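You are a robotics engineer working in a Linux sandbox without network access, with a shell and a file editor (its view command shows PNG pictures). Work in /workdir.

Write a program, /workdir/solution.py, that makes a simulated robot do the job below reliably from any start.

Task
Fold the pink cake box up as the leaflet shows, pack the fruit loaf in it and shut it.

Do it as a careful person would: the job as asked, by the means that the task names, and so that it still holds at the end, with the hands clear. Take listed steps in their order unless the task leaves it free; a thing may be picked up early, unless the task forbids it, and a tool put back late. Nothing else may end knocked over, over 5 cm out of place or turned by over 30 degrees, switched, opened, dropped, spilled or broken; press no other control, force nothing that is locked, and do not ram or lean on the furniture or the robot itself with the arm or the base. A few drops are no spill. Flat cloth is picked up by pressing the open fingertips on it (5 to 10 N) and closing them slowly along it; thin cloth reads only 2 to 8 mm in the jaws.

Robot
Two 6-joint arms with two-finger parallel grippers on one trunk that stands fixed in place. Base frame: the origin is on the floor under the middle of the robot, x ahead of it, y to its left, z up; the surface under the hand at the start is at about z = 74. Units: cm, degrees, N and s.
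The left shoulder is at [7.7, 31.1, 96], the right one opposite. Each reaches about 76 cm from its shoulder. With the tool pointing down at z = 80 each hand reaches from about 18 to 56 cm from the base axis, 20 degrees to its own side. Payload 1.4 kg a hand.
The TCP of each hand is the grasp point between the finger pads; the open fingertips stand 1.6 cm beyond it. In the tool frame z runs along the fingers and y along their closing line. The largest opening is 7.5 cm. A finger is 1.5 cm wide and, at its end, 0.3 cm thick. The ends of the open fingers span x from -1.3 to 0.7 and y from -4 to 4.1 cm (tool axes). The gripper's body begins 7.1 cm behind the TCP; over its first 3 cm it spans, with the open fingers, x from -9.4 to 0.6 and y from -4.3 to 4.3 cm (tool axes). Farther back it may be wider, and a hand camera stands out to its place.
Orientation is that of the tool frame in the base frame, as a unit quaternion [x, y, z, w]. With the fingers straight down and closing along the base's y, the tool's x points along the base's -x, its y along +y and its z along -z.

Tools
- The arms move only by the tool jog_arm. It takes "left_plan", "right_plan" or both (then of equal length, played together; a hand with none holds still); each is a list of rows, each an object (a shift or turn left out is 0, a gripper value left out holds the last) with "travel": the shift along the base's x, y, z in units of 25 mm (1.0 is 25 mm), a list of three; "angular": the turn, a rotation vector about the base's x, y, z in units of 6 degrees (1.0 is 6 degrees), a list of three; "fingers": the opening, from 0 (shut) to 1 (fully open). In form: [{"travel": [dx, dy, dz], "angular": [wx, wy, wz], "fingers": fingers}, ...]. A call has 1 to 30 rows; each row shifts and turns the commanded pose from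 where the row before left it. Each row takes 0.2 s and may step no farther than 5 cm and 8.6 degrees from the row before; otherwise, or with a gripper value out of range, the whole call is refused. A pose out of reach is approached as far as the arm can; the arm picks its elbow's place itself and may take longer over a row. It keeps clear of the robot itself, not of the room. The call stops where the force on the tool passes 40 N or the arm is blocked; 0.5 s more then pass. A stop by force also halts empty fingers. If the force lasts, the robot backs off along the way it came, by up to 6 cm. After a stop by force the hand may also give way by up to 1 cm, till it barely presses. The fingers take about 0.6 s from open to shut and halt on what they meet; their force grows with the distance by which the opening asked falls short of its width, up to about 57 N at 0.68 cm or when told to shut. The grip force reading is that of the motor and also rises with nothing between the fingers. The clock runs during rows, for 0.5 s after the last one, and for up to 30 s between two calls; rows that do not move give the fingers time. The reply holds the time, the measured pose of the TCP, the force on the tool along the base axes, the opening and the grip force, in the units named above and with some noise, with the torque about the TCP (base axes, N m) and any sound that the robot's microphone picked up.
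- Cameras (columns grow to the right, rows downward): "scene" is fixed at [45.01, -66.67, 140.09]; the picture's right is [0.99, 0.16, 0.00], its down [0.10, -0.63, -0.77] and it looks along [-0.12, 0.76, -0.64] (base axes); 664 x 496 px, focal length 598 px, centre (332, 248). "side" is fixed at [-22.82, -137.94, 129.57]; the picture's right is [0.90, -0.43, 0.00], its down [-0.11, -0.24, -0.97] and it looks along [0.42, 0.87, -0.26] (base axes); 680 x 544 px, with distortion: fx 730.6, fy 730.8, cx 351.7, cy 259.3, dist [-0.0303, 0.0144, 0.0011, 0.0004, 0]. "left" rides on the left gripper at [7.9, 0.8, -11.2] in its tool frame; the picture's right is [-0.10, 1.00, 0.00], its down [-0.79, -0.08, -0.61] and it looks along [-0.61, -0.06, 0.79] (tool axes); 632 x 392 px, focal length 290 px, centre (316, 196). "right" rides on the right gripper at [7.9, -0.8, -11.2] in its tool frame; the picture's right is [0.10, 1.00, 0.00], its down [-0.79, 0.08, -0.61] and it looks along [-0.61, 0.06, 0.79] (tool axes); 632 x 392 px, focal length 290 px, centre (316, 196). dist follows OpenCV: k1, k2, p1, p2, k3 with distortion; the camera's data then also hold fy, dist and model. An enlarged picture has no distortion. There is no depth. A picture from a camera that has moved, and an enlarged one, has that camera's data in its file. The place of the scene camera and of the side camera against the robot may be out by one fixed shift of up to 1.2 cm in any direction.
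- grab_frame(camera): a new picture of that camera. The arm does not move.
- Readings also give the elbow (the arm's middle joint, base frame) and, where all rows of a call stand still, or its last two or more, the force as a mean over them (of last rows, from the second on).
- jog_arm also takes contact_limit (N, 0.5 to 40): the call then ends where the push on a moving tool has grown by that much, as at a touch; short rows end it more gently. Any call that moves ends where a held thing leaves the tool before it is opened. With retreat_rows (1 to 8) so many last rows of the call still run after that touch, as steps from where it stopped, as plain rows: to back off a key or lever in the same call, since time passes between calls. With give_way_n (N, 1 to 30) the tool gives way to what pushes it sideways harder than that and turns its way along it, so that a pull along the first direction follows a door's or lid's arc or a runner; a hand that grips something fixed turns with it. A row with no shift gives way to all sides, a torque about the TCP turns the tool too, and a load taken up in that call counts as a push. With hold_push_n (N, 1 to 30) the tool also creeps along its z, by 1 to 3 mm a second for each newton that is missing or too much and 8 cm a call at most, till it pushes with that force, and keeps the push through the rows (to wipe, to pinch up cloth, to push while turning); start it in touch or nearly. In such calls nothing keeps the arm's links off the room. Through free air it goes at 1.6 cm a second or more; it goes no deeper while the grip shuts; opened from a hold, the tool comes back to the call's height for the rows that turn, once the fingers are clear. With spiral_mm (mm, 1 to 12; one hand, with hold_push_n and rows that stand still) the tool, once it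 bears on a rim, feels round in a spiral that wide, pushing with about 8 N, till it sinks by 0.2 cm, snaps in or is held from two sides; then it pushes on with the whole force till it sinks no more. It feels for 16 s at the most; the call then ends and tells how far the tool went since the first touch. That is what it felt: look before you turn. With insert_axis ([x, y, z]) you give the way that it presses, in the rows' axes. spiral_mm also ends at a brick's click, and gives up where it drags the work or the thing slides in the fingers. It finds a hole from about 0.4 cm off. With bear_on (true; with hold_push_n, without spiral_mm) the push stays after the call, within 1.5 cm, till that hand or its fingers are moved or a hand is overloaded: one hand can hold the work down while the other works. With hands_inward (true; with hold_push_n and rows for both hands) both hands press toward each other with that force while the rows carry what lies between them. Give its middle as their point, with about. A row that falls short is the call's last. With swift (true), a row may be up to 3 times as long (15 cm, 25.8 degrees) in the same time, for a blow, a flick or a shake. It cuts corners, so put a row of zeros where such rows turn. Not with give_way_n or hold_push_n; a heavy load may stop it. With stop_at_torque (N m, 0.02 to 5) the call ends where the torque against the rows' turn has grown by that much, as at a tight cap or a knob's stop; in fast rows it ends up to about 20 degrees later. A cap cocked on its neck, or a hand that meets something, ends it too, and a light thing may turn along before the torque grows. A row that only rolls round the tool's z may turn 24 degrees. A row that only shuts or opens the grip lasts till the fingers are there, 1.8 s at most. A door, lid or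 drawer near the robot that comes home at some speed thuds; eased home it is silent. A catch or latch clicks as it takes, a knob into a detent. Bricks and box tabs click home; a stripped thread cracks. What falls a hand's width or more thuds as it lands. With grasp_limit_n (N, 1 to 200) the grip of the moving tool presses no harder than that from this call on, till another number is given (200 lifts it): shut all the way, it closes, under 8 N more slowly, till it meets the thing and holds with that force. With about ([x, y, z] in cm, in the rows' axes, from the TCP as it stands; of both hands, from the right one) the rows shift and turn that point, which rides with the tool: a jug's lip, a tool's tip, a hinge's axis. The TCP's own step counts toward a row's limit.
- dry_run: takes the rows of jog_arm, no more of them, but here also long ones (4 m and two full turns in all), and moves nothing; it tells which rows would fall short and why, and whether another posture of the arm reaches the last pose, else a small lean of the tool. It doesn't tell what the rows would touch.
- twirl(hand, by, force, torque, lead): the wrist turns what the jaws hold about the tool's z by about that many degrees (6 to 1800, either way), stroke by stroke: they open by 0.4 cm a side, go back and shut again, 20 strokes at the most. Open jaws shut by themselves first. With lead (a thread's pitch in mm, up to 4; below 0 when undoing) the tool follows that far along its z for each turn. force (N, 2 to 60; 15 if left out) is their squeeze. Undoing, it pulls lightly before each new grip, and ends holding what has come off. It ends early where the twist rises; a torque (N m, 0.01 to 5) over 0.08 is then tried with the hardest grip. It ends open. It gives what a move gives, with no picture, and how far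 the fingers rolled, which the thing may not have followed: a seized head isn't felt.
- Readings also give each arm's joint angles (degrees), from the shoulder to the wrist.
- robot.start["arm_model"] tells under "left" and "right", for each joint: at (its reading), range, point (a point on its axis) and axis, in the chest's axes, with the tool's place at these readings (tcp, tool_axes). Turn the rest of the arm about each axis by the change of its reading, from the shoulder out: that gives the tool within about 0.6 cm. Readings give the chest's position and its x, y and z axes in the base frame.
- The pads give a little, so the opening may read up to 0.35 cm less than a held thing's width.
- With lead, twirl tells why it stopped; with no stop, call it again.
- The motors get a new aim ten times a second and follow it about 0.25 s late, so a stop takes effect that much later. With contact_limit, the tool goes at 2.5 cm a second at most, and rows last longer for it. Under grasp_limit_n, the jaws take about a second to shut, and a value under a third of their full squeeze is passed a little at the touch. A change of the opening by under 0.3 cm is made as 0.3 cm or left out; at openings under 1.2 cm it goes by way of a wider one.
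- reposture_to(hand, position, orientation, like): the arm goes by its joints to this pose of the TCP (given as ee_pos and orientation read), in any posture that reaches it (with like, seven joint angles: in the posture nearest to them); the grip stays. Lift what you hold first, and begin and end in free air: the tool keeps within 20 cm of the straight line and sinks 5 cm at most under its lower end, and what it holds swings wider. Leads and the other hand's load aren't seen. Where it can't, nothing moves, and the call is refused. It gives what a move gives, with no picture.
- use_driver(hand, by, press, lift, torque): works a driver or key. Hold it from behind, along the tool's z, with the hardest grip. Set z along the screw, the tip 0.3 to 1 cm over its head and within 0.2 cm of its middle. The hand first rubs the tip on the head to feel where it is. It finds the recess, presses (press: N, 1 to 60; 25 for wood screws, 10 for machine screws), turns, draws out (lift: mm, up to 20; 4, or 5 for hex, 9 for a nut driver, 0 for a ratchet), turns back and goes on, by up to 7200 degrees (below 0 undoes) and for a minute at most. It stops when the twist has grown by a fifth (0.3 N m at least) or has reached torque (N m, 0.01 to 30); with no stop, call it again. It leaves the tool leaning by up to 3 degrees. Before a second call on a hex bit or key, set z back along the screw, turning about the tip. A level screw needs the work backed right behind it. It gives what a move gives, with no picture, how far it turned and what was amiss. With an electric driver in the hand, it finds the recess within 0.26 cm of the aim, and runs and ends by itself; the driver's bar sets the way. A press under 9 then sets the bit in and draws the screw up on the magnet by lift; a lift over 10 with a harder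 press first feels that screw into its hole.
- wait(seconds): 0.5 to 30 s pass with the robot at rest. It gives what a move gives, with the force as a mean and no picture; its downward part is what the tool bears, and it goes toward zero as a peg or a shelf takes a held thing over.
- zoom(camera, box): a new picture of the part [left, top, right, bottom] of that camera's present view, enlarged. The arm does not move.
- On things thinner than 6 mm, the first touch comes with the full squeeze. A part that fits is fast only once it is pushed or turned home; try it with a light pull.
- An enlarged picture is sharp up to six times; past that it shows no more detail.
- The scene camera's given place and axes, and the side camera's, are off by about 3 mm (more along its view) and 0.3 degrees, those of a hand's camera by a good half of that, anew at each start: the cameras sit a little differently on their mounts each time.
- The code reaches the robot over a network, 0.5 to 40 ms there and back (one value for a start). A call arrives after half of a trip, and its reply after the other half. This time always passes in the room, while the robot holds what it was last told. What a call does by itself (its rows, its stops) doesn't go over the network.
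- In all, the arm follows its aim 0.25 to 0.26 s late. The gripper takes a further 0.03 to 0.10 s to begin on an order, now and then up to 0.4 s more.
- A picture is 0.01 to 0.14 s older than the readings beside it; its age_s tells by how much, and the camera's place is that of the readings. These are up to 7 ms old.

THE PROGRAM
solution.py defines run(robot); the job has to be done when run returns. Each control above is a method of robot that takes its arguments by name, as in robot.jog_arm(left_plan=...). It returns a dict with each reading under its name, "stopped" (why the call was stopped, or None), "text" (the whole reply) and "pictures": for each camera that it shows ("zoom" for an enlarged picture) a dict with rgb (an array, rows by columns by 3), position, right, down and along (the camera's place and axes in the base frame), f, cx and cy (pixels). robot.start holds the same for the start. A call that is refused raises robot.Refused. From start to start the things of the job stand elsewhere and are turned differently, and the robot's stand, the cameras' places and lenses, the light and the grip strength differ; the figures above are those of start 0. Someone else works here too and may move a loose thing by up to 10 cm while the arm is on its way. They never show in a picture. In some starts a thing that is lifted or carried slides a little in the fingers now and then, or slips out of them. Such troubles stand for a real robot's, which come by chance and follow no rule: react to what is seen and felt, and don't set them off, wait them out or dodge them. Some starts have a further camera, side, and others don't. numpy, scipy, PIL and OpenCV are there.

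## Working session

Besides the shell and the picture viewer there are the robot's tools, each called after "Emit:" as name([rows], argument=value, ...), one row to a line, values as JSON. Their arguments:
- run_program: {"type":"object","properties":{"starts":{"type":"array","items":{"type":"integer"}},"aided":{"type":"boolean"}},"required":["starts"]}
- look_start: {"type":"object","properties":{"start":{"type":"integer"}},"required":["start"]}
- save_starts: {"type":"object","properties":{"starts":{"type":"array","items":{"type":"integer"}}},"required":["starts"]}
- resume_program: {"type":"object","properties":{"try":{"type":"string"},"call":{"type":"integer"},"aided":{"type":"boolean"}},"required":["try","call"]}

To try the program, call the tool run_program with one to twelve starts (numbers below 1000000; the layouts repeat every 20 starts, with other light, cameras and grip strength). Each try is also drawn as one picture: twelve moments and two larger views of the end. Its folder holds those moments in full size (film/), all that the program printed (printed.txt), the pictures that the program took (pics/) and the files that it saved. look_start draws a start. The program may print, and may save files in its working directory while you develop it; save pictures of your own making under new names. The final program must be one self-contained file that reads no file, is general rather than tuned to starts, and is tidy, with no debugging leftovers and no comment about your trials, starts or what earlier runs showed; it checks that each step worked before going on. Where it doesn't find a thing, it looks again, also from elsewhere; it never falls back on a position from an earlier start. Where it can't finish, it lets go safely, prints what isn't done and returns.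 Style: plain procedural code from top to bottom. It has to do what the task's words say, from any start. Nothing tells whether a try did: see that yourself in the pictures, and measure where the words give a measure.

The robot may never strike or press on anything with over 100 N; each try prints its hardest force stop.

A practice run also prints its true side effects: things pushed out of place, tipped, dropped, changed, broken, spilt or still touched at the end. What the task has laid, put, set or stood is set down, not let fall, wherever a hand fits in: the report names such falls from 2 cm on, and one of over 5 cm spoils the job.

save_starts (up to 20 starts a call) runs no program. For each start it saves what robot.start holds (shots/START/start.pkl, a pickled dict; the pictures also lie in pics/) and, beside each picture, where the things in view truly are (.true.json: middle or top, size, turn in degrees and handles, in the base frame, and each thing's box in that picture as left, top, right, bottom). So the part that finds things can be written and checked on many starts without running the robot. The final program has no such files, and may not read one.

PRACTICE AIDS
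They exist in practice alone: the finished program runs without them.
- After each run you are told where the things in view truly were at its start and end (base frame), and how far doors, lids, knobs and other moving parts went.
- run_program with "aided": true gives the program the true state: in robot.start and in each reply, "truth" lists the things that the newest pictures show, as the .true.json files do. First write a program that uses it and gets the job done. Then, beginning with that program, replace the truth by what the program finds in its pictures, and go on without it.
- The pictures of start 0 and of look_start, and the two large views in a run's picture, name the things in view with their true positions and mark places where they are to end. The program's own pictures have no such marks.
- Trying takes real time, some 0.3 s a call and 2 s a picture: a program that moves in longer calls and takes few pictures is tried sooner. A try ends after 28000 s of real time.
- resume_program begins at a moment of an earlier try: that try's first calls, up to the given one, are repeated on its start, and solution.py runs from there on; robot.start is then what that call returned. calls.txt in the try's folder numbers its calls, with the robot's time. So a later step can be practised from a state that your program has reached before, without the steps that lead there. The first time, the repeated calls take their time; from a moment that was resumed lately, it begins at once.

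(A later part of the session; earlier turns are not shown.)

```bash
cd /workdir && sed -n 400,757p src/task.py
```

```text
        return
    hold_front(FOR_BACK_EAR[s])
    for a in np.linspace(angle(name) - 22, 170 + 5 * (angle(name) > 75), 10):
        along, normal = np.array([-sin(a), cos(a)]), np.array([cos(a), sin(a)])
        p = np.array([7.65, 4.82]) + np.interp(a, [0, 150], [4.3, 3.2]) * along + [1.5, 0.5] * normal
        path.append(hand_at([s * p[0], p[1], 3.8], 180, 52, 100.5 + 5.5 * s))
    travel({'left': path[0]}, 7.5, width={'left': 0})
    move({'left': path}, 6)
    settle('left', 'right')
    wait(8)
    move({'left': path[:2:-1] + [raised(path[3], 4)]}, 8)
    settle('right')
    expect(6, **{name: 90})
    loosen((0.5, 1.5))
    look('left', 'right', **{name: (-40, 120)})
    require(angle(name) > 85, 'the ear stays at %.0f degrees' % angle(name))


def above_lid():
    return hand_at([-7.5, 12, 21], 180, 17, 105)


def survey_lid(**ranges):
    travel({'left': above_lid()}, 20, width={'left': 7.5})
    look('left', 'right', **ranges)


def raise_back():
    """Tips the tray up by its front wall, so that the left hand gets under the lid and can push the back wall upright."""
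    def behind(tip_by, a, r):
        return hand_at(apply(np.linalg.inv(box()) @ tipped(tip_by), [-2, 5.15 + r * cos(a), r * sin(a)]), 180, 55, 111)
    if angle('back') > 32:
        return
    hold_front(FOR_BACK)
    hold = np.linalg.inv(box()) @ S['aim']['right']
    travel({'left': hand_at([-2, 14, 8], 180, 55, 111)}, 8, width={'left': 0})
    move({'left': hand_at([-2, 27, 8], 180, 55, 111)}, 18, free=True)
    move({'right': [tipped(t) @ hold for t in (0, 10, 20, 30, 38)]}, 8, free=True)
    steps = ((38, -22, 19), (38, -8, 16), (28, 14, 16), (14, 36, 15.5), (0, 60, 14), (0, 75, 11), (0, 88, 9), (0, 97, 9))
    move({'right': [tipped(t) @ hold for t, _, _ in steps], 'left': [behind(*step) for step in steps]}, 8)
    wait(8)
    move({'left': [behind(0, 70, 11), behind(0, 40, 15), behind(0, 25, 20)]}, 8)
    grip(right=3)
    move({'right': on_wall(8)}, 8, free=True)
    expect(5, back=47)
    loosen((0.5, 2), lid=2)
    survey_lid(back=(0, 70), lid=(0, 70))
    require(angle('back') > 32, 'the back wall stays at %.0f degrees' % angle('back'))


def fold_wing(s):
    """Grips a wing's front edge and rolls it far over, so that it springs back to square."""
    name = named('wing', s)

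    def at(back, wing, y=16.3):
        F = panel_frames(box(), {'back': back, 'lid': angle('lid'), name: wing})[name]
        return hand_at([3.3, 0, CARD / 2], 180, 5, 0, frame=F @ pose([[s, 0, 0], [0, 0, 1], [0, -s, 0]], [7.22 * s, y, 0]))
    if angle(name) > 85:
        return
    hold_front(FOR_WING[s])
    first, last = max(angle(name), 12), 158 if angle(name) < 40 else 164
    travel({'left': at(angle('back'), first, 23)}, 20, width={'left': 5})
    look('left', 'right')
    back = angle('back')
    move({'left': [at(back, first, 23), at(back, first)]}, 6, free=True)
    pinch_card('left', 'the wing')
    move({'left': [at(back - 3, a) for a in np.linspace(first, last, 14)[1:]]}, 6)
    wait(8)
    move({'left': [at(back - 3, a) for a in np.linspace(last, 92, 6)[1:]]}, 6)
    grip(left=3)
    move({'left': at(back - 3, 92, 24)}, 8, free=True)
    expect(5, flap=-5, **{name: 92})
    loosen((0.3, 1), back=4)
    survey_lid(back=(20, 60), **{name: (0, 110)})
    require(angle(name) > 85, 'the wing stays at %.0f degrees' % angle(name))


def fold_flap():
    """Grips the flap and folds it just past square: it has to keep its spring, which holds the lid shut."""
    def at(back, flap, r=1.3):
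        F = panel_frames(box(), {'back': back, 'lid': angle('lid'), 'flap': flap})['flap']
        return hand_at([-1, 0, r + CARD / 2], 180, 12, 180, frame=F @ pose(turn([1, 0, 0], -90), [0, 19.8, 0]))
    if angle('flap') > 48:
        return
    hold_front(FOR_LID)
    first = max(angle('flap'), 0)
    travel({'left': at(angle('back'), first, 6.5)}, 18, width={'left': 6})
    look('left', 'right')
    back = angle('back')
    move({'left': [at(back, first, 6.5), at(back, first)]}, 6, free=True)
    pinch_card('left', 'the flap')
    leave_front()
    move({'left': [at(*p) for p in np.linspace((back, first), (24, 113), 10)[1:]]}, 6)
    wait(8)
    move({'left': [at(*p) for p in np.linspace((24, 113), (back, 66), 5)[1:]]}, 6)
    grip(left=3)
    move({'left': at(back, 66, 7)}, 8, free=True)
    expect(5, flap=65)
    loosen((1, 3), back=3)
    travel({'left': above_lid()}, 20, width={'left': 7.5})
    travel({'right': on_wall(10)}, 10)
    look('left', 'right', back=(20, 60), flap=(0, 90))
    require(angle('flap') > 48, 'the flap stays at %.0f degrees' % angle('flap'))


def on_lid(back, lid, y, z, slant, finger, tilt):
    """The left hand's pose with one fingertip at a place (y, z) in the lid's frame. The fingers slant against the lid,
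    and the hand tilts toward the robot."""
    F, ref = panel_frames(box(), {'back': back, 'lid': lid})['lid'], TIP + [0.6, finger, 0]
    return hand_at([0, y, z], 180, 90 + slant, 90, ref, F) @ hinge(ref, [0, 1, 0], -tilt)


def on_flap(back, lid, flap, r, tilt, slant=90.0):
    """The pose of the left hand, opened to JAWS, with one fingertip on the flap, r from its crease, and the other on the
    lid, or off it where the slant is limited."""
    y, z = 19.8 + r * cos(flap) + CARD / 2 * sin(flap), CARD / 2 * (1 - cos(flap)) + r * sin(flap)
    return on_lid(back, lid, y, z, min(slant, np.degrees(np.arccos(z / JAWS))), -JAWS / 2, tilt)


def watching():
    """Where the right hand's camera sees the box from the front, clear of the left hand."""
    return hand_at([-3, -16.5, 5], 183, 48, -87)


def shut_lid():
    """Takes the corner of lid and flap between the open fingers, bends the flap in, brings it down inside the front wall
    and presses the lid home. The flap is bent as little as will do, since only its spring holds the lid shut;
    the right camera follows the box, which may slide meanwhile."""
    def bring(turned, flap, r):
        back = min(np.interp(turned, [back0 + lid0, 90 + 1.3 * lid0], [back0, 90]), np.interp(turned, [136, 145], [90, 86]))
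        force, along = np.interp(flap, [65, 112], [0.8, 3]), min(turned, 118)
        move({'left': on_flap(back, turned - back, flap, r, tilt, 0.4 * turned + 5)}, 4,
             push={'left': box()[:3, 1:3] @ [-force * cos(along), -force * sin(along)]})
        expect(6, back=back, lid=turned - back, flap=flap)
        if turned > 130:
            settle('left', within=0.2)
        else:
            loosen((0.2, 1))
            attempt(look, 'right')
    if angle('back') + angle('lid') > 172:
        return
    require(angle('lid') < 40, 'the lid has sprung open, and its wings now catch on the back ears')
    if not is_at(FOR_LID, 1.5):
        hold_front(FOR_LID)
        leave_front()
    tilt = next((t for t in range(15, 30, 2) if reaches('left', on_flap(86, 66, 111, 3.3, t - 3))), 30)
    travel({'right': watching()}, 10, width={'right': 7.5})
    if angle('lid') < 15:
        travel({'left': above_lid()}, 20)
        travel({'left': raised(on_flap(86, 66, 111, 3.3, tilt), 1)}, 18)
        look('left', 'right')
    survey_lid()
    back0, lid0, flap0 = angle('back'), angle('lid'), angle('flap')
    travel({'left': on_flap(back0, lid0, flap0 - 45, 4.8, tilt, 22)}, 18, width={'left': JAWS})
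    move({'left': on_flap(back0, lid0, flap0 - 4, 3.6, tilt, 0.4 * (back0 + lid0) + 5)}, 4, free=True)
    for turned in (56, 66, 78, 92, 107, 122):
        if turned > back0 + lid0 + 5:
            bring(turned, min(flap0 + 1.3 * (turned - back0 - lid0), 95), 3.6)
    for more in (0, 8, 16):
        for turned, flap, r in ((136, 103, 3.6), (145, 113, 3.6), (152, 114, 3.3), (159, 114, 2.8)):
            bring(turned, flap + more, r)
        if tool('left')[2, 3] - S['aim']['left'][2, 3] < 0.6:
            break
    else:
        raise Failed('the flap stands on the front wall')
    path = [on_lid(88, turned - 88, 14.7, 0, slant, 3.5, tilt) for turned, slant in ((163, 70), (165, 86), (173, 95), (182, 104))]
    # The shut lid may stop the arm; the look afterwards tells whether the press has worked.
    attempt(move, {'left': path}, 3, width={'left': 7}, push={'left': np.outer([3, 3.5, 6, 10], DOWN)}, ref=TIP + [0.6, 3.5, 0])
    wait(8)
    let_go('left', 9)
    expect(3, back=88, lid=92, flap=88)
    loosen((0.6, 2))
    survey_lid(back=(20, 92), lid=(0, 96))
    require(angle('back') + angle('lid') > 172, 'the lid does not stay shut')


# ---------------------------------------------------------------- the loaf

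PARKING = (50.0, -25.5)


def find_loaf():
    """Where the loaf lies (x, y, yaw), by the camera that shows it best; the hands look about for it if none does."""
    for x, y in ((None, None), (33, -18), (28, -2), (30, -32), (42, -24)):
        if x:
            travel({'right': over(x, y, 17), 'left': aside('left')}, 17)
        seen = [see_loaf(grab(name)) for name in S['robot'].start['pictures'] if name != 'left' or x]
        seen = min(filter(None, seen), key=lambda s: s[3], default=None)
        if seen and seen[3] < 5:
            return seen[:3]
    raise Failed('the loaf is not to be seen')


def loaf_frame(x, y, yaw, z=0.0):
    return pose(turn([0, 0, 1], yaw), [x, y, TABLE + CARD / 2 + z])


def take_loaf(x, y, yaw):
    """Goes over the loaf, looking till it lies still between the open fingers, and grips it lightly across its middle.
    Returns where it lies and the hand's pose in that frame."""
    for _ in range(6):
        home = swing('right', x, y) + 180
        yaw = home + (yaw - home + 90) % 180 - 90
        holds = [hand_at([0.6, 0, 0.8 + 0.03 * lean], 0, lean, home - yaw, frame=pose(p=[0, 0, CARD / 2])) for lean in range(0, 40, 5)]
        hold = next((H for H in holds if reaches('right', *(loaf_frame(x, y, yaw, z) @ H for z in (0, 9)))), holds[-1])
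        travel({'right': loaf_frame(x, y, yaw, 7) @ hold}, 8.5, width={'right': 7.5})
        settle('right')
        seen = see_loaf(grab('right')) or (*find_loaf(), 9)
        spin = (seen[2] - yaw + 90) % 180 - 90
        moved = np.hypot(seen[0] - x, seen[1] - y) + abs(spin) / 10
        x, y, yaw = seen[0], seen[1], yaw + spin
        if moved < 1.5 and seen[3] < 3:
            break
    else:
        raise Failed('the loaf is not seen clearly')
    move({'right': [loaf_frame(x, y, yaw, z) @ hold for z in (4, 0)]}, 6, free=True)
    settle('right')
    grip(9, right=0, grasp_limit_n=3.5)
    holding_loaf()
    return (x, y, yaw), hold


def holding_loaf():
    S['loaded'] = 3 < opening('right') < 5.8
    require(S['loaded'], 'the loaf is not in the fingers')


def put_loaf(T, width):
    holding_loaf()
    move({'right': T}, 5, free=True)
    grip(4, right=width, grasp_limit_n=200)
    S['loaded'] = False
    move({'right': raised(T, 8)}, 7, free=True)


def park_loaf():
    """Sets the loaf down at the far right, clear of the folding."""
    place = find_loaf()
    if np.hypot(place[0] - PARKING[0], place[1] - PARKING[1]) < 2.5:
        return
    (x, y, yaw), hold = take_loaf(*place)
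    upright = hold[2, 2] < -0.999
    goal = (*PARKING, 180 if upright else yaw + swing('right', *PARKING) - swing('right', x, y))
    move({'right': [loaf_frame(x, y, yaw, 1.3) @ hold, loaf_frame(*goal, 1.3) @ hold]}, 8, free=True)
    put_loaf(loaf_frame(*goal, 0.1) @ hold, 7.5)
    seen = see_loaf(grab('right'))
    require(seen and np.hypot(seen[0] - PARKING[0], seen[1] - PARKING[1]) < 3, 'the loaf is not where it was put')


def loaf_is_in():
    travel({'right': hand_at([0, 0, 9.5], 180)}, 9, width={'right': 7.5})
    seen = see_loaf(look('right')[0], CARD)
    if not seen:
        return False
    x, y, _ = apply(np.linalg.inv(box()), [*seen[:2], TABLE])
    return abs(x) < 2.3 and abs(y) < 2.2 and seen[3] < 4


def pack_loaf():
    """Carries the loaf low to the box, lifts it over the front wall and sets it down inside."""
    def within(z):
        return loaf_frame(*apply(box(), [0, 0.1, 0])[:2], S['x'][2] + 180, z) @ hold
    if not is_at(FOR_LID, 4):
        hold_front(FOR_LID)
        leave_front()
    travel({'left': aside('left')}, 19)
    if S['again'] and loaf_is_in():
        return
    (x, y, yaw), hold = take_loaf(*find_loaf())
    near = loaf_frame(x, y, yaw, 1.5) @ hold
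    if apply(np.linalg.inv(box()), [x, y, TABLE])[1] < -12:
        lifted, near = near, loaf_frame(*apply(box(), [1, -11.5, 0])[:2], S['x'][2] + 180, 1.5) @ hold
        move({'right': [lifted, near]}, 8, free=True)
        holding_loaf()
    move({'right': [raised(near, 5.5), within(7)]}, 8, free=True)
    settle('right')
    put_loaf(within(0.4), 5.7)
    require(loaf_is_in(), 'the loaf does not lie in the box')


# ---------------------------------------------------------------- the job

def clear_hands():
    """Sets down what is carried, opens the fingers and draws both hands back."""
    for hand in HANDS:
        take_over(hand)
    if S['loaded']:
        drop = max(0.0, apply(tool('right'), TIP)[2] - TABLE - 1.2)
        attempt(move, {'right': raised(S['aim']['right'], -drop)}, 3, contact_limit=10)
        S['loaded'] = False
    attempt(grip, 4, grasp_limit_n=200, **{h: min(opening(h) + 2, 7.5) for h in HANDS})
    for hand in HANDS:
        for shift in (-3 * S['aim'][hand][:3, 2], -3 * S['aim'][hand][:3, 2], -4 * DOWN, -4 * DOWN):
            if apply(S['aim'][hand], TIP)[2] < TABLE + 17:
                attempt(move, {hand: pose(p=shift) @ S['aim'][hand]}, 8)
        attempt(anchor, hand)


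def attempt(action, *arguments, **options):
    """Does an action; returns what went wrong, or None."""
    try:
        action(*arguments, **options)
    except (Failed, S['robot'].Refused, np.linalg.LinAlgError) as trouble:
        return str(trouble) or 'the robot refused'


def begin():
    """Finds how the cameras sit on the hands, and where the blank lies."""
    pictures = S['robot'].start['pictures']
    for hand in HANDS:
        calibrate_mount(hand, pictures[hand])
    find_box([view_of(name, pic) for name, pic in pictures.items()])
    for hand in HANDS:
        S['aim'][hand] = tool(hand)


# What each step is called, what does it, and the creases that it moves with the ranges that they may then be in.
STEPS = [('find the blank', begin, (), {}),
         ('put the loaf aside', park_loaf, (), {}),
         ('place the blank', place_blank, (), {}),
         ('fold the right side up', fold_side, (1,), {'sideR': (0, 110)}),
         ('fold the left side up', fold_side, (-1,), {'sideL': (0, 110)}),
         ('turn the right front ear in', fold_front_ear, (1,), {'fearR': (-40, 110)}),
         ('turn the left front ear in', fold_front_ear, (-1,), {'fearL': (-40, 110)}),
         ('fold and lock the front wall', fold_front, (), {'front': (0, 92), 'top': (0, 92), 'inner': (0, 112)}),
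         ('turn the left back ear in', fold_back_ear, (-1,), {'bearL': (-40, 120)}),
         ('turn the right back ear in', fold_back_ear, (1,), {'bearR': (-40, 120)}),
         ('fold the back wall up', raise_back, (), {'back': (0, 70), 'lid': (0, 70)}),
         ('fold the left wing in', fold_wing, (-1,), {'back': (20, 60), 'wingL': (0, 110)}),
         ('fold the right wing in', fold_wing, (1,), {'back': (20, 60), 'wingR': (0, 110)}),
         ('fold the flap in', fold_flap, (), {'back': (20, 60), 'flap': (-12, 90)}),
         ('pack the loaf', pack_loaf, (), {}),
         ('shut the lid', shut_lid, (), {'back': (20, 92), 'lid': (0, 96), 'flap': (20, 100)})]


def do_step(action, arguments, ranges):
    """Does a step, with a fresh look and a new try when it goes wrong. Returns the last trouble, or None."""
    S['again'] = False
    trouble = attempt(action, *arguments)
    for _ in range(4):
        if not trouble:
            break
        S['again'] = True
        clear_hands()
        trouble = attempt(find_box, **ranges) or attempt(action, *arguments)
    return trouble


def run(robot):
    start_estimate()
    start_motion(robot)
    for k, (what, *step) in enumerate(STEPS):
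        trouble = do_step(*step)
        if trouble:
            clear_hands()
            print('Could not %s: %s. Not done: %s.' % (what, trouble, ', '.join(s[0] for s in STEPS[k:])))
            return
    print('The box is folded, packed and shut.')
```

```bash
cd /workdir && cat src/find.py src/est.py
```

```text
# ---------------------------------------------------------------- finding the box and the loaf

CELL = 0.5
GRID = np.stack(np.meshgrid(np.arange(-10, 90, CELL), np.arange(-50, 62, CELL), [TABLE + CARD], indexing='ij'), -1)[:, :, 0]


def wrap(deg):
    return (deg + 180) % 360 - 180


def tally(views, x):
    """How many outline points are found in the views, and how many should be: those before other card needn't."""
    hits = total = 0
    for view in views:
        place_camera(view, x)
        R, target, ok = match_outline(view, frames(x), 4)
        found = ok & (np.linalg.norm(target - R[:, 4:6], axis=1) < 3)
        backed = profiles(render(view, frames(x)), R[:, 4:6], R[:, 6:8], np.array([6.0]))[:, 0] > 0 if len(R) else found
        hits, total = hits + found.sum(), total + (found | ~backed).sum()
    return hits, total


def agreement(views, x):
    hits, total = tally(views, x)
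    return hits / max(total, 60)


def likeness(views, x):
    """Rates an estimate: outline that is there counts for it; outline that isn't, and wrongly coloured areas, against it."""
    hits, total = tally(views, x)
    wrong = 0
    for view in views:
        drawn = render(view, frames(x), 4) > 0
        seen, blind = (m[2::4, 2::4][:drawn.shape[0], :drawn.shape[1]] for m in (view['mask'], view['hidden'] | view['crust']))
        wrong += ((drawn != seen) & ~blind).sum()
    return hits - 0.5 * (total - hits) - 0.15 * wrong


def scan_crease(views, name, angles):
    """Sets a crease to that one of the angles at which the box is most like the views."""
    def at(a):
        x = S['x'].copy()
        x[ANGLE_AT[name]] = a
        return x
    expect(4, **{name: max(angles, key=lambda a: likeness(views, at(a)))})


def table_map(view):
    """What a view says of each cell of the table: above 0 where pink card hides it, below 0 where it is bare."""
    u = project(view['pic'], view['C'], GRID).astype(np.float32)
    evidence = np.where(view['mask'], 1, np.where(view['hidden'], 0, -0.5)).astype(np.float32)
    weight = ((GRID - view['C'][:3, 3]) @ view['C'][:3, 2] > 3) * (1 if view['name'] in HANDS else 2)
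    return (cv2.remap(evidence, u[..., 0], u[..., 1], cv2.INTER_NEAREST) * weight).astype(np.float32)


def shadow(view, x, half=56):
    """The cells round the box's middle that it hides from the camera."""
    out, eye = np.zeros((2 * half + 1, 2 * half + 1), np.float32), view['C'][:3, 3]
    for name, T in frames(x).items():
        P = apply(T, np.c_[PANELS[name]['poly'], np.zeros(len(PANELS[name]['poly']))])
        P = eye + (P - eye) * ((TABLE + CARD - eye[2]) / np.minimum(P[:, 2] - eye[2], -2))[:, None]
        cv2.fillPoly(out, [np.round((P[:, 1::-1] - x[1::-1]) / CELL + half).astype(np.int32)], 1)
    return out


def likely_places(views):
    """Tries the box, folded as it is, at all places and turns. Returns the three best unlike ones."""
    maps, found, best = [table_map(v) for v in views], [], []
    near = np.linalg.norm(GRID[..., :2] - [38, 8], axis=2) < 36
    for yaw in range(-180, 180, 6):
        x = np.r_[S['x'][:2], yaw, S['x'][3:]]
        score = near * sum(cv2.dilate(cv2.filter2D(m, -1, shadow(v, x), borderType=cv2.BORDER_CONSTANT),
                                      np.ones((9, 9) if v['name'] in HANDS else (3, 3))) for v, m in zip(views, maps))
        cell = np.unravel_index(np.argmax(cv2.GaussianBlur(score, (0, 0), 2)), score.shape)
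        found.append((score.max(), *GRID[cell][:2], yaw))
    for _, *place in sorted(found, reverse=True):
        if all(abs(wrap(place[2] - p[2])) > 25 for p in best):
            best.append(place)
    return best[:3]


def fit_creases(views, spans, ranges):
    """As fit; the creases whose angle is in doubt are first searched for over their ranges (low, high)."""
    loosen(**{name: 15 for name in ranges})
    x, P = fit(views, S['x'], spans)
    if not ranges:
        return x, P
    before, S['x'] = S['x'], x
    for name in list(ranges) * min(len(ranges), 2):
        scan_crease(views, name, np.arange(ranges[name][0], ranges[name][1] + 1, 4))
        before[ANGLE_AT[name]] = angle(name)
    x, S['x'] = S['x'], before
    return fit(views, x, (6, 4, 3, 3))


def locate_box(views, **ranges):
    """Finds the box anywhere in the views. Tells whether it did."""
    before, fits = (S['x'], S['P']), []
    for place in [before[0][:3]] + likely_places(views):
        S['x'], S['P'] = np.r_[place, before[0][3:]], before[1].copy()
        S['P'][:3] = S['P'][:, :3] = 0
        loosen((1.5, 4))
        x, P = fit_creases(views, (40, 30, 20, 12, 8, 5, 3, 3), ranges)
        fits.append((agreement(views, x), x, P))
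    quality, x, P = max(fits, key=lambda f: f[0])
    S['x'], S['P'] = (x, P) if quality > 0.6 else before
    for view in views:
        place_camera(view, S['x'])
    return quality > 0.6


def look(*cameras, **ranges):
    """Updates the estimate from new pictures."""
    views = [grab(name, box()[:3, 3]) for name in cameras]
    x, P = fit_creases(views, (25, 15, 8, 5, 3, 3), ranges)
    if agreement(views, x) < 0.5:
        raise Failed('the box is not where it was')
    S['x'], S['P'] = x, P
    return views


def on_plane(view, pixels, z):
    """Where the rays through pixels meet the level z."""
    pic, C = view['pic'], view['C']
    rays = np.c_[(np.asarray(pixels, float) + 0.5 - [pic['cx'], pic['cy']]) / pic['f'], np.ones(len(pixels))] @ C[:3, :3].T
    return C[:3, 3] + rays * ((z - C[2, 3]) / np.minimum(rays[:, 2], -0.05))[:, None]


def see_loaf(view, height=0.0):
    """The top of a loaf that stands at a height above the table, as (x, y, yaw, how far its outline is from a whole loaf's), or None."""
    mask = cv2.morphologyEx(view['crust'].astype(np.uint8), cv2.MORPH_OPEN, np.ones((3, 3), np.uint8))
    mask = cv2.morphologyEx(mask, cv2.MORPH_CLOSE, np.ones((9, 9), np.uint8))
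    best = None
    for contour in cv2.findContours(mask, cv2.RETR_EXTERNAL, cv2.CHAIN_APPROX_NONE)[0]:
        P = on_plane(view, contour[:, 0], TABLE + height + 2.65)[:, :2].astype(np.float32)
        (x, y), (a, b), yaw = cv2.minAreaRect(P)
        if a < b:
            a, b, yaw = b, a, yaw + 90
        misfit = abs(a - 10.9) + 2 * abs(b - 5.1)
        if a * b > 8 and a < 16 and b < 9 and 12 < x < 70 and abs(y) < 50 and (best is None or misfit < best[3]):
            best = x, y, yaw, misfit
    return best


# ---------------------------------------------------------------- one estimate of box, creases, arm errors and cameras

# The program's state. S['x'] is the estimate: the box's (x, y, yaw), then the parts named below; S['P'] is its covariance.
S = {}
ANGLE_AT = {n: 3 + i for i, n in enumerate(CREASES)}
ERROR_AT = {'left': slice(17, 38), 'right': slice(38, 59)}
CAMERA_AT = {'left': slice(59, 65), 'right': slice(65, 71), 'scene': slice(71, 77), 'side': slice(77, 83)}
TIP_CORNERS = np.array([[0.62, -3.91, 1.55], [0.62, 3.91, 1.55]])


def start_estimate():
    arm = [1.5, 1.5, 1.5, 2.5, 2.5, 2.0] + [0.8] * 3 + [0.7] * 3 + [0.5] * 3 + [0.4] * 6
    sigma = [30, 30, 180] + [0.2] * 14 + arm * 2 + ([0.13] * 3 + [0.2] * 3) * 2 + ([0.8] * 3 + [0.35] * 3) * 2
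    S['x'] = np.r_[38.0, 10, np.zeros(len(sigma) - 2)]
    S['P'] = np.diag(np.square(sigma))


def loosen(box=(0, 0), **creases):
    """Lets the estimate allow for what a push may have done: the box by (cm, degrees), creases by degrees."""
    d = np.zeros(len(S['x']))
    d[:3] = box[0], box[0], box[1]
    for name, s in creases.items():
        d[ANGLE_AT[name]] = s
    S['P'] = S['P'] + np.diag(d ** 2)


def expect(spread, **creases):
    """Sets the creases to the angles that they should have now."""
    for name, a in creases.items():
        i = ANGLE_AT[name]
        S['x'][i] = a
        S['P'][i, :] = S['P'][:, i] = 0
        S['P'][i, i] = spread ** 2


def box(x=None):
    return box_frame(*(S['x'] if x is None else x)[:3])


def frames(x=None):
    x = S['x'] if x is None else x
    return panel_frames(box(x), dict(zip(CREASES, x[3:17])))


def angle(name):
    return S['x'][ANGLE_AT[name]]


def error_basis(hand, q):
    """How the arm's unknown joint offsets, sag and mounting shift and turn the tool from where it is read."""
    _, J, _ = forward(S['arm'][hand], q, True)
    return np.hstack([J, (J * J[2] * 1.9)[:, 1:4], np.eye(6), J * (q - [35, 30, 95, 50, 90, 0]) / 57])


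def nudged(T, e):
    return pose(Rot.from_rotvec(e[3:], degrees=True).as_matrix() @ T[:3, :3], T[:3, 3] + e[:3])


def tool(hand):
    """Where the hand truly is."""
    r = S['reading']
    return nudged(read_pose(r, hand), error_basis(hand, read_joints(r, hand)) @ S['x'][ERROR_AT[hand]])


def place_camera(view, x):
    """Sets the view's camera pose from the estimate; returns its pivot and how the estimate moves it."""
    name, C = view['name'], camera_pose(view['pic'])
    D = np.zeros((6, len(x)))
    if name in HANDS:
        M = view['read']
        D[:, ERROR_AT[name]] = view['basis']
        D[:3, CAMERA_AT[name]][:, :3] = D[3:, CAMERA_AT[name]][:, 3:] = M[:3, :3]
    else:
        M = C
        D[:, CAMERA_AT[name]] = np.eye(6)
    T = nudged(M, D @ x + view['jitter'])
    view['C'] = T @ np.linalg.inv(M) @ C
    return T[:3, 3], D


def view_of(name, pic):
    view = make_view(pic)
    view.update(name=name, jitter=np.zeros(6))
    if name in HANDS:
        view.update(read=read_pose(S['reading'], name), basis=error_basis(name, read_joints(S['reading'], name)))
    solid = cv2.morphologyEx((view['dark'] & ~view['mask']).astype(np.uint8), cv2.MORPH_OPEN, np.ones((11, 11), np.uint8))
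    view['hidden'] = cv2.dilate(solid, np.ones((9, 9), np.uint8)) > 0
    place_camera(view, S['x'])
    return view


def observe(H, residual, noise):
    """A Kalman update of the estimate."""
    K = S['P'] @ H.T @ np.linalg.inv(H @ S['P'] @ H.T + noise ** 2 * np.eye(len(H)))
    S['x'] = S['x'] + K @ residual
    S['P'] = S['P'] - K @ H @ S['P']


def calibrate_mount(hand, pic):
    """Finds how the camera sits on the hand from where it shows the two open fingertips."""
    K = np.linalg.inv(read_pose(S['reading'], hand)) @ camera_pose(pic)
    g = cv2.GaussianBlur(pic['rgb'].astype(np.float32).max(2), (0, 0), 0.6)
    for corner, nominal in zip(TIP_CORNERS, project(pic, K, TIP_CORNERS)):
        x0, y0 = int(nominal[0]) - 14, int(nominal[1]) - 12
        sub = cv2.resize(g[y0:y0 + 34, x0:x0 + 28], None, fx=4, fy=4, interpolation=cv2.INTER_CUBIC)
        low, high = np.percentile(sub[-24:], 15), np.median(sub[:24])
        count, label, stats, _ = cv2.connectedComponentsWithStats((sub < (low + high) / 2).astype(np.uint8))
        if high - low < 35 or count < 2:
            continue
        ys, xs = np.nonzero(label == 1 + np.argmax(stats[1:, 4]))
        top = np.sort(ys)[min(6, len(ys) - 1)]
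        seen = np.array([x0 + (xs[ys <= top + 12].mean() + 0.5) / 4 - 0.5, y0 + (top + 0.5) / 4 - 0.5])
        if np.linalg.norm(seen - nominal) < 10:
            H = np.zeros((2, len(S['x'])))
            H[:, CAMERA_AT[hand]] = np.array([(project(pic, nudged(np.eye(4), 0.01 * e) @ K, corner) - nominal) / 0.01
                                              for e in np.eye(6)]).T
            observe(H, seen - nominal - H @ S['x'], 0.6)


def fit(views, x, spans):
    """Fits the estimate, from x on, to the outlines in the views. Returns it with its covariance."""
    n = len(x)
    x = x.copy()
    jitter = np.concatenate([np.repeat((0.05, 0.12) if v['name'] in HANDS else (0.01, 0.01), 3) for v in views])
    prior = np.diag(np.r_[np.zeros(n), jitter ** -2.0])
    prior[:n, :n] = np.linalg.inv(S['P'])
    for v in views:
        v['jitter'] = np.zeros(6)
        place_camera(v, x)
    for reach in spans:
        found = [match_outline(v, frames(x), reach) for v in views]
        for _ in range(3):
            F = frames(x)
            stack = np.array(list(F.values()))
            A, g = prior.copy(), prior @ np.concatenate([S['x'] - x] + [-v['jitter'] for v in views])
            for k, (v, (R, target, ok)) in enumerate(zip(views, found)):
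                pivot, D = place_camera(v, x)
                R, target, C = R[ok], target[ok], v['C']
                part, normal = R[:, 0].astype(int), R[:, 6:8]
                X = np.einsum('nij,nj->ni', stack[part, :3, :3], R[:, 1:4]) + stack[part, :3, 3]
                Q = (X - C[:3, 3]) @ C[:3, :3]
                G = v['pic']['f'] / Q[:, 2:] * np.c_[normal, -(normal * Q[:, :2]).sum(1) / Q[:, 2]] @ C[:3, :3].T
                miss = ((target - project(v['pic'], C, X)) * normal).sum(1)
                J = np.zeros((len(R), len(A)))
                J[:, n + 6 * k:n + 6 * k + 6] = twist = -np.c_[G, np.radians(np.cross(X - pivot, G))]
                J[:, :n] = twist @ D
                J[:, :3] = np.c_[G[:, :2], np.radians(np.cross(X - F['base'][:3, 3], G)[:, 2])]
                for name, i in ANGLE_AT.items():
                    T, p = F[name], PANELS[name]
                    J[:, i] = MOVED_BY[name][part] * np.radians(np.cross(X - apply(T, p['point']), G) @ (T[:3, :3] @ p['axis']))
                noise = np.hypot(0.05 * v['pic']['f'] / Q[:, 2], 0.6) + 0.4 * (reach - 3)
                w = 0.25 / (np.hypot(0.05 * v['pic']['f'] / Q[:, 2], 0.6) * noise) / (1 + (miss / noise / 1.5) ** 2) ** 2
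                A += J.T @ (w[:, None] * J)
                g += J.T @ (w * miss)
            step = np.linalg.solve(A, g)
            x += step[:n]
            for v, s in zip(views, step[n:].reshape(-1, 6)):
                v['jitter'] += s
                place_camera(v, x)
    return x, np.linalg.inv(A)[:n, :n]


def grab(name, around=None, radius=17):
    """A view from a hand camera, or from a fixed camera enlarged around a point."""
    robot = S['robot']
    if name in HANDS or around is None:
        return view_of(name, robot.grab_frame(camera=name)['pictures'][name])
    pic = robot.start['pictures'][name]
    C = camera_pose(pic)
    u, v = project(pic, C, around)
    rows, cols = pic['rgb'].shape[:2]
    h = min(radius * pic['f'] / np.linalg.norm(around - C[:3, 3]), rows / 2)
    w = h * cols / rows
    u, v = np.clip(u, w, cols - w), np.clip(v, h, rows - h)
    return view_of(name, robot.zoom(camera=name, box=[float(a) for a in (u - w, v - h, u + w, v + h)])['pictures']['zoom'])
```

```bash
cd /workdir && cat src/dev.py && cat src/see.py && cat tools/drop.py && cat mk.sh lg.sh && ls runs | tail -20
```

```text
# ---- dev overlay (never part of the final program)
import pickle, time, sys, os, traceback, contextlib
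np.set_printoptions(precision=2, suppress=True, linewidth=200)
NAMES={'front wall':'front','wall top':'top','inner wall':'inner','back wall':'back','lid':'lid','lid flap':'flap','right side':'sideR','left side':'sideL','right lid wing':'wingR','left lid wing':'wingL','right front ear':'fearR','left front ear':'fearL','right back ear':'bearR','left back ear':'bearL'}
DEV={'n':0,'depth':0,'last':{},'box':None,'loaf':None,'truth':{},'snap':(),'views':[],'stop':99,'resume':None,'retry':True,'keep':True}
def things(): return DEV['truth']
def true_angles(): return {NAMES[n[14:]]:t['now'] for n,t in things().items() if n[14:] in NAMES and 'now' in t}
def true_box():
    t=things().get('pink cake box'); return t and np.array([*t['centre'][:2],t['yaw']])
def true_loaf():
    t=things().get('fruit loaf'); return t and np.array([*t['centre'][:2],t['yaw'],t['centre'][2]-TABLE])
def say(tag,*hands):
    r=S['reading']; a=true_angles()
    s='%s #%d t%.0f '%(tag,S['robot'].n,r['clock'])+' '.join('%s %.0f'%(k,v) for k,v in sorted(a.items()) if abs(v-DEV['last'].get(k,0))>1.5)
    DEV['last'].update({k:v for k,v in a.items() if abs(v-DEV['last'].get(k,0))>1.5})
    if 'lock_front' in tag: s+=' <%.1f %.1f %.1f>'%(a['front'],a['top'],a['inner'])
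    if DEV.get('fine'):
        t=things()['pink cake box']; e=(np.array(t['centre'])-box()[:3,3])@box()[:3,:3]
        s=s[:s.index(' t',len(tag))]+' <%.0f %.0f %.0f> e %s tilt %s'%(a['back'],a['lid'],a['flap'],e.round(2),t.get('tilt'))
    for key,now in () if DEV.get('fine') else (('box',true_box()),('loaf',true_loaf())):
        if now is not None and (DEV[key] is None or np.abs((now-DEV[key])*([1,1,0.3,1][:len(now)])).max()>0.25):
            DEV[key]=now; s+=' | %s %s'%(key,now.round(1))
    t=things().get('pink cake box')
    if t and t.get('tilt',0)>3: s+=' tilt %.0f'%t['tilt']
    for h in hands:
        A=S['aim'][h];T=tool(h)
        s+=' | %s tip %s off %s F %s w %.2f'%(h[0],tip(h).round(1),((apply(T,TIP)-apply(A,TIP))@box()[:3,:3]).round(1),(np.array(r[h+'_force'])@box()[:3,:3]).round(0),r[h+'_width'])
    print(re.sub(r'\[ ','[',re.sub(r' +',' ',s)))
def draw(view,x,scale=1):
    im=cv2.resize(view['pic']['rgb'],None,fx=scale,fy=scale,interpolation=cv2.INTER_CUBIC)
    hid=cv2.resize(view['hidden'].astype(np.uint8),im.shape[1::-1])>0
    im[hid,2]=np.minimum(im[hid,2].astype(int)+50,255)
    R,t,ok=match_outline(view,frames(x),3)
    for r,o in zip(R,ok):
        cv2.circle(im,tuple(np.round(((r[4:6]+0.5)*scale-0.5)*4).astype(int)),5,(0,255,0) if o else (0,80,255),-1,cv2.LINE_AA,2)
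    return im
def keep(tag,v,overlay=False):
    DEV['n']+=1
    cv2.imwrite('s%03d_%s.jpg'%(DEV['n'],tag),(draw(v,S['x']) if overlay else v['pic']['rgb'])[:,:,::-1])
def snap(tag,*names,radius=15):
    for n in names: keep(tag+'_'+n,_grab(n,box()[:3,3]+[0,0,3],radius))
def state(): return {k:v for k,v in S.items() if k!='robot'}
class Counted:
    def __init__(s,robot): s._r=robot; s.n=0; s.start=robot.start; s.Refused=robot.Refused; s.take(robot.start)
    def take(s,r): DEV['truth'].update({t['name']:t for t in r.get('truth',[])})
    def __getattr__(s,k):
        f=getattr(s._r,k)
        def g(**kw):
            s.n+=1
            r=f(**kw); s.take(r)
            for l in r['text'].split('\n'):
                if k in('jog_arm','wait') and not l.startswith(('head pan','left_','right_','clock','chest','left joints','right joints','truth','[','{',' ')): print('  NOTE',s.n,l[:160])
            return r
        return g
def where(depth=2):
    f=sys._getframe(depth)
    while f.f_code.co_name in ('attempt','<listcomp>','<genexpr>','<dictcomp>'): f=f.f_back
    return '%s:%d'%(f.f_code.co_name,f.f_lineno)
def traced(f,hands):
    def g(*a,**k):
        DEV['depth']+=1
        try: return f(*a,**k)
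        finally:
            DEV['depth']-=1
            if not DEV['depth']: say(' %s %s'%(f.__name__[0],where()),*hands(a,k))
    return g
move=traced(move,lambda a,k:a[0]); travel=traced(travel,lambda a,k:()); grip=traced(grip,lambda a,k:[h for h in k if h in HANDS]); wait=traced(wait,lambda a,k:()); settle=traced(settle,lambda a,k:a)
_grab,_look,_locate,_see_loaf,_attempt=grab,look,locate_box,see_loaf,attempt
def grab(*a,**k):
    v=_grab(*a,**k); DEV['views'].append(v); return v
def report(tag,views,before,extra):
    b=true_box(); t=true_angles(); e=S['x'][:3]-b if b is not None else np.zeros(3); e[2]=wrap(e[2])
    print('LOOK %d %s #%d agree %s err %s '%(DEV['n']+1,tag,S['robot'].n,' '.join('%d/%d'%tally([v],S['x']) for v in views),e.round(1))+' '.join('%s %.0f/%.0f'%(k,angle(k),v) for k,v in sorted(t.items()) if abs(angle(k)-v)>3.5),'cpu %.1f'%(time.process_time()-DEV['t0']))
    if DEV['keep']:
        pickle.dump({'tag':tag,'before':before,'extra':extra,'truth':(b,t),'arm':S['arm'],'views':[{**{k:v[k] for k in ('name','read','basis') if k in v},'pic':{**v['pic'],'rgb':cv2.imencode('.jpg',v['pic']['rgb'],[1,95,cv2.IMWRITE_JPEG_SAMPLING_FACTOR,cv2.IMWRITE_JPEG_SAMPLING_FACTOR_444])[1]}} for v in views]},open('l%03d.pkl'%(DEV['n']+1),'wb'))
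    for v in views: keep(tag.split(':')[0]+'_'+v['name'],v,True)
def look(*a,**k):
    DEV['views']=[]; before=S['x'].copy(),S['P'].copy(); DEV['t0']=time.process_time(); tag=where()
    try: return _look(*a,**k)
    finally: report(tag,DEV['views'],before,k)
def locate_box(views,**k):
    before=S['x'].copy(),S['P'].copy(); DEV['t0']=time.process_time()
    ok=_locate(views,**k); report('locate:%s'%ok,views,before,k or None); return ok
def see_loaf(view,*a):
    s=_see_loaf(view,*a); t=true_loaf()
    print('LOAF',DEV['n']+1,view['name'],s and np.round(s,1),'err',s and t is not None and np.round([s[0]-t[0],s[1]-t[1],(s[2]-t[2]+90)%180-90],1)); keep('loaf_'+view['name'],view)
    return s
def attempt(action,*a,**k):
    trouble=_attempt(action,*a,**k)
    if trouble:
        print('TROUBLE',action.__name__,a if action.__name__ not in('move','grip') else '',trouble,'#%d'%S['robot'].n)
        if not DEV['retry']: snap('trouble',*[n for n in S['robot'].start['pictures'] if n!='scene']); raise SystemExit
    return trouble
def checkpoint(name):
    pickle.dump((state(),S['robot'].n,S['robot'].start,{k:DEV[k] for k in ('truth','last')}),open('cp_%s.pkl'%name,'wb'))
def restore(robot,path):
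    s,robot.n,robot.start,d=pickle.load(open(path,'rb')); S.update(s); DEV.update(d); S['robot']=robot
def main(robot):
    first=0
    if DEV['resume']:
        path,first=glob_one(robot.start); restore(robot,path)
    else:
        start_estimate(); start_motion(robot)
    for k,(what,*step) in enumerate(STEPS):
        if k<first: continue
        if k>=DEV['stop']: checkpoint(k); print('STOP %d #%d t%.0f'%(k,robot.n,S['reading']['clock'])); break
        checkpoint(k); print('STEP %d %s #%d t%.0f'%(k,what,robot.n,S['reading']['clock']))
        trouble=do_step(*step)
        if trouble:
            clear_hands(); print('GAVE UP',what,trouble); break
    else: print('FINISHED')
    print('END',' '.join('%s %.0f'%kv for kv in sorted(true_angles().items())),'box',true_box(),'loaf',true_loaf(),'t%.0f'%S['reading']['clock'])
def glob_one(start):
    import glob
    best=None
    for log in [f for n in np.atleast_1d(DEV['resume']) for f in glob.glob('/workdir/runs/%03d_*/log.txt'%n)]:
        for m in re.finditer(r'^(?:STEP|STOP) (\d+) .*?t(\d+)$',open(log).read(),re.M):
            if abs(int(m[2])-start['clock'])<6:
                path=log.replace('log.txt','cp_%s.pkl'%m[1]); r=pickle.load(open(path,'rb'))[0]['reading']
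                d=sum(np.abs(np.array(r[h+'_ee_pos'])-start[h+'_ee_pos']).sum() for h in HANDS)+0.001*abs(r['clock']-start['clock'])
                if best is None or d<best[0]: best=d,path,int(m[1])
    print('RESUME',best)
    return best[1:]
def run(robot):
    with open('log.txt','w',buffering=1) as f, contextlib.redirect_stdout(f):
        try: main(Counted(robot))
        except SystemExit: pass
        except Exception: print(traceback.format_exc()[-1200:])


# ---------------------------------------------------------------- outlines in pictures

def make_view(pic):
    """A picture with its colour maps: 'pink' is red minus green after white balance."""
    rgb = pic['rgb'].astype(np.float32)
    soft = cv2.GaussianBlur(rgb, (0, 0), 1.2) + 4
    a, b = np.log(soft[..., 0] / soft[..., 1]), np.log(soft[..., 2] / soft[..., 1])
    grey = (soft[..., 1] > 60) & (a < 0.17)
    a0, b0 = (np.median(a[grey]), np.median(b[grey])) if grey.mean() > 0.03 else (0.05, -0.03)
    a, b = a - a0, b - b0
    pink = cv2.GaussianBlur(rgb[..., 0] * np.float32(np.exp(-a0)) - rgb[..., 1], (0, 0), 0.8)
    mask = (a > 0.15) & (b > -0.02) & (pink > 14)
    return {'pic': pic, 'C': camera_pose(pic), 'pink': pink, 'mask': mask,
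            'grey': cv2.GaussianBlur(rgb.mean(2), (0, 0), 0.8), 'crust': (a > 0.35) & (b < -0.2),
            'dark': soft.max(2) < 75, 'hidden': np.zeros(mask.shape, bool)}


def inside(poly, Q, margin):
    """Which points lie in a (nearly convex) outline, by at least the margin."""
    hull = cv2.convexHull(poly.astype(np.float32))[:, 0]
    e = np.roll(hull, -1, 0) - hull
    n = np.c_[e[:, 1], -e[:, 0]] / np.linalg.norm(e, axis=1)[:, None]
    return (Q @ n.T - (hull * n).sum(1)).max(-1) < -margin


def covered(F, eye, X, own, margin=-0.1):
    """Which points are hidden from the eye by another panel."""
    out = np.zeros(len(X), bool)
    for name, T in F.items():
        if name == own:
            continue
        e = (eye - T[:3, 3]) @ T[:3, :3]
        Q = (X - T[:3, 3]) @ T[:3, :3]
        far = Q[:, 2] * np.sign(e[2]) < 0
        if far.any():
            t = e[2] / (e[2] - Q[far, 2])
            out[far] |= inside(PANELS[name]['poly'], e[:2] + t[:, None] * (Q[far, :2] - e[:2]), margin)
    return out


def visible_outline(view, F):
    """Outline points that the view should show: panel index, place on the panel, pixel, outward normal in the picture."""
    eye, (h, w) = view['C'][:3, 3], view['mask'].shape
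    rows = []
    for k, (name, edge) in enumerate(SAMPLES.items()):
        T = F[name]
        e = (eye - T[:3, 3]) @ T[:3, :3]
        L = np.c_[edge[:, :2], np.full(len(edge), np.sign(e[2]) * CARD / 2)]
        X = apply(T, L)
        keep = (edge[:, 4] > 0) & (np.abs(e[2]) > 0.15 * np.linalg.norm(e - L, axis=1)) & ((X - eye) @ view['C'][:3, 2] > 3)
        keep[keep] = ~covered(F, eye, X[keep], name)
        L, X, N = L[keep], X[keep], np.c_[edge[keep, 2:4], np.zeros(keep.sum())] @ T[:3, :3].T
        u = project(view['pic'], view['C'], X)
        t = project(view['pic'], view['C'], X + 0.05 * np.cross(T[:3, 2], N)) - u
        n = np.c_[t[:, 1], -t[:, 0]] / np.linalg.norm(t, axis=1)[:, None]
        n *= np.sign(((project(view['pic'], view['C'], X + 0.05 * N) - u) * n).sum(1))[:, None]
        rows.append(np.c_[np.full(len(L), k), L, u, n])
    R = np.vstack(rows)
    R = R[(R[:, 4] > 3) & (R[:, 4] < w - 4) & (R[:, 5] > 3) & (R[:, 5] < h - 4)]
    return R[~view['hidden'][R[:, 5].astype(int), R[:, 4].astype(int)]]


def profiles(image, u, n, offsets):
    """The image sampled along the directions n through the pixels u."""
    P = (u[:, None] + offsets[None, :, None] * n[:, None]).astype(np.float32)
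    return cv2.remap(image, P[..., 0], P[..., 1], cv2.INTER_LINEAR, borderMode=cv2.BORDER_REPLICATE)


def match_outline(view, F, reach):
    """For each outline point the nearest place along its normal where the pink ends."""
    R = visible_outline(view, F)
    if not len(R):
        return R, np.zeros((0, 2)), np.zeros(0, bool)
    u, n = R[:, 4:6], R[:, 6:8]
    t = np.c_[-n[:, 1], n[:, 0]]
    d = np.arange(-reach - 3.0, reach + 3.01, 0.5)
    P = sum(profiles(view['pink'], u + s * t, n, d) for s in (-1.5, 0, 1.5)) / 3
    M = profiles(view['mask'].astype(np.float32), u, n, d)
    H = profiles(view['hidden'].astype(np.float32), u, n, d)
    drop = P[:, 3:-9] - P[:, 9:-3]
    edge = np.where((M[:, :-12] > 0.5) & (H[:, 6:-6] < 0.5) & (drop > 0.3 * P[:, 3:-9]) & (drop > 8), drop, 0)
    peak = np.zeros_like(edge)
    peak[:, 1:-1] = np.where((drop[:, 1:-1] >= drop[:, :-2]) & (drop[:, 1:-1] > drop[:, 2:]), edge[:, 1:-1], 0)
    d = d[6:-6]
    j = np.argmax(np.minimum(peak, 25) / (1 + (2 * d / reach) ** 2), 1).clip(1, len(d) - 2)
    i = np.arange(len(R))
    l, c, r = drop[i, j - 1], drop[i, j], drop[i, j + 1]
    shift = d[j] + 0.25 * ((l - r) / np.minimum(l - 2 * c + r, -1e-3)).clip(-1, 1)
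    return R, u + shift[:, None] * n, peak[i, j] > 0


def descends(name, root):
    return name is not None and (name == root or descends(PANELS[name]['parent'], root))


MOVED_BY = {n: np.array([descends(m, n) for m in PANELS]) for n in CREASES}


def render(view, F, shrink=1):
    """The box's silhouette in a view."""
    h, w = view['mask'].shape
    out = np.zeros((h // shrink, w // shrink), np.uint8)
    for name, T in F.items():
        poly = PANELS[name]['poly']
        u = (project(view['pic'], view['C'], apply(T, np.c_[poly, np.zeros(len(poly))])) + 0.5) / shrink - 0.5
        cv2.fillPoly(out, [np.round(u.clip(-1e4, 1e4) * 8).astype(np.int32)], 1, shift=3)
    return out
_move=move
DROP={'done':False}
def move(paths,*a,**k):
    f=sys._getframe(1).f_code.co_name; p=paths.get('right')
    if not DROP['done'] and f=='pack_loaf' and isinstance(p,list) and p[1][2,3]>TABLE+7:
        DROP['done']=True
        _move({'right':[p[0],between(p[0],p[1],DEV['t'])]},*a,**k); grip(3,right=6); grip(5,right=0,grasp_limit_n=3.5); print('DROPPED')
        return _move({'right':p[1]},*a,**k)
    return _move(paths,*a,**k)
#!/bin/bash
# mk.sh final | mk.sh 'python lines for the dev build'
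cd /workdir; cat src/kin.py src/model.py src/see.py src/est.py src/find.py src/move.py src/task.py > build.py
if [ "$1" != final ]; then cat src/dev.py >> build.py; echo -e "$1" >> build.py; [ -n "$2" ] && cat "$2" >> build.py; fi
python3 -m py_compile build.py && cp build.py solution.py
#!/bin/bash
# lg.sh run [pattern] : summary of logs
cd /workdir; for d in runs/$1*; do echo "== $d"; grep -E "${2:-LOOK|NOTE|TROUBLE|Trace|Error|STOP|GAVE|END|STEP}" $d/log.txt | sed -E 's/  */ /g; s/ cpu [0-9.]+//; s/\[ /[/g' | cut -c1-${W:-170}; done
102_start102
102_start106
102_start108
103_start110
103_start111
103_start112
103_start113
103_start114
103_start115
103_start116
103_start117
103_start118
103_start119
103_start122
103_start124
104_start118
105_start113
106_start111
106_start113
106_start118
```

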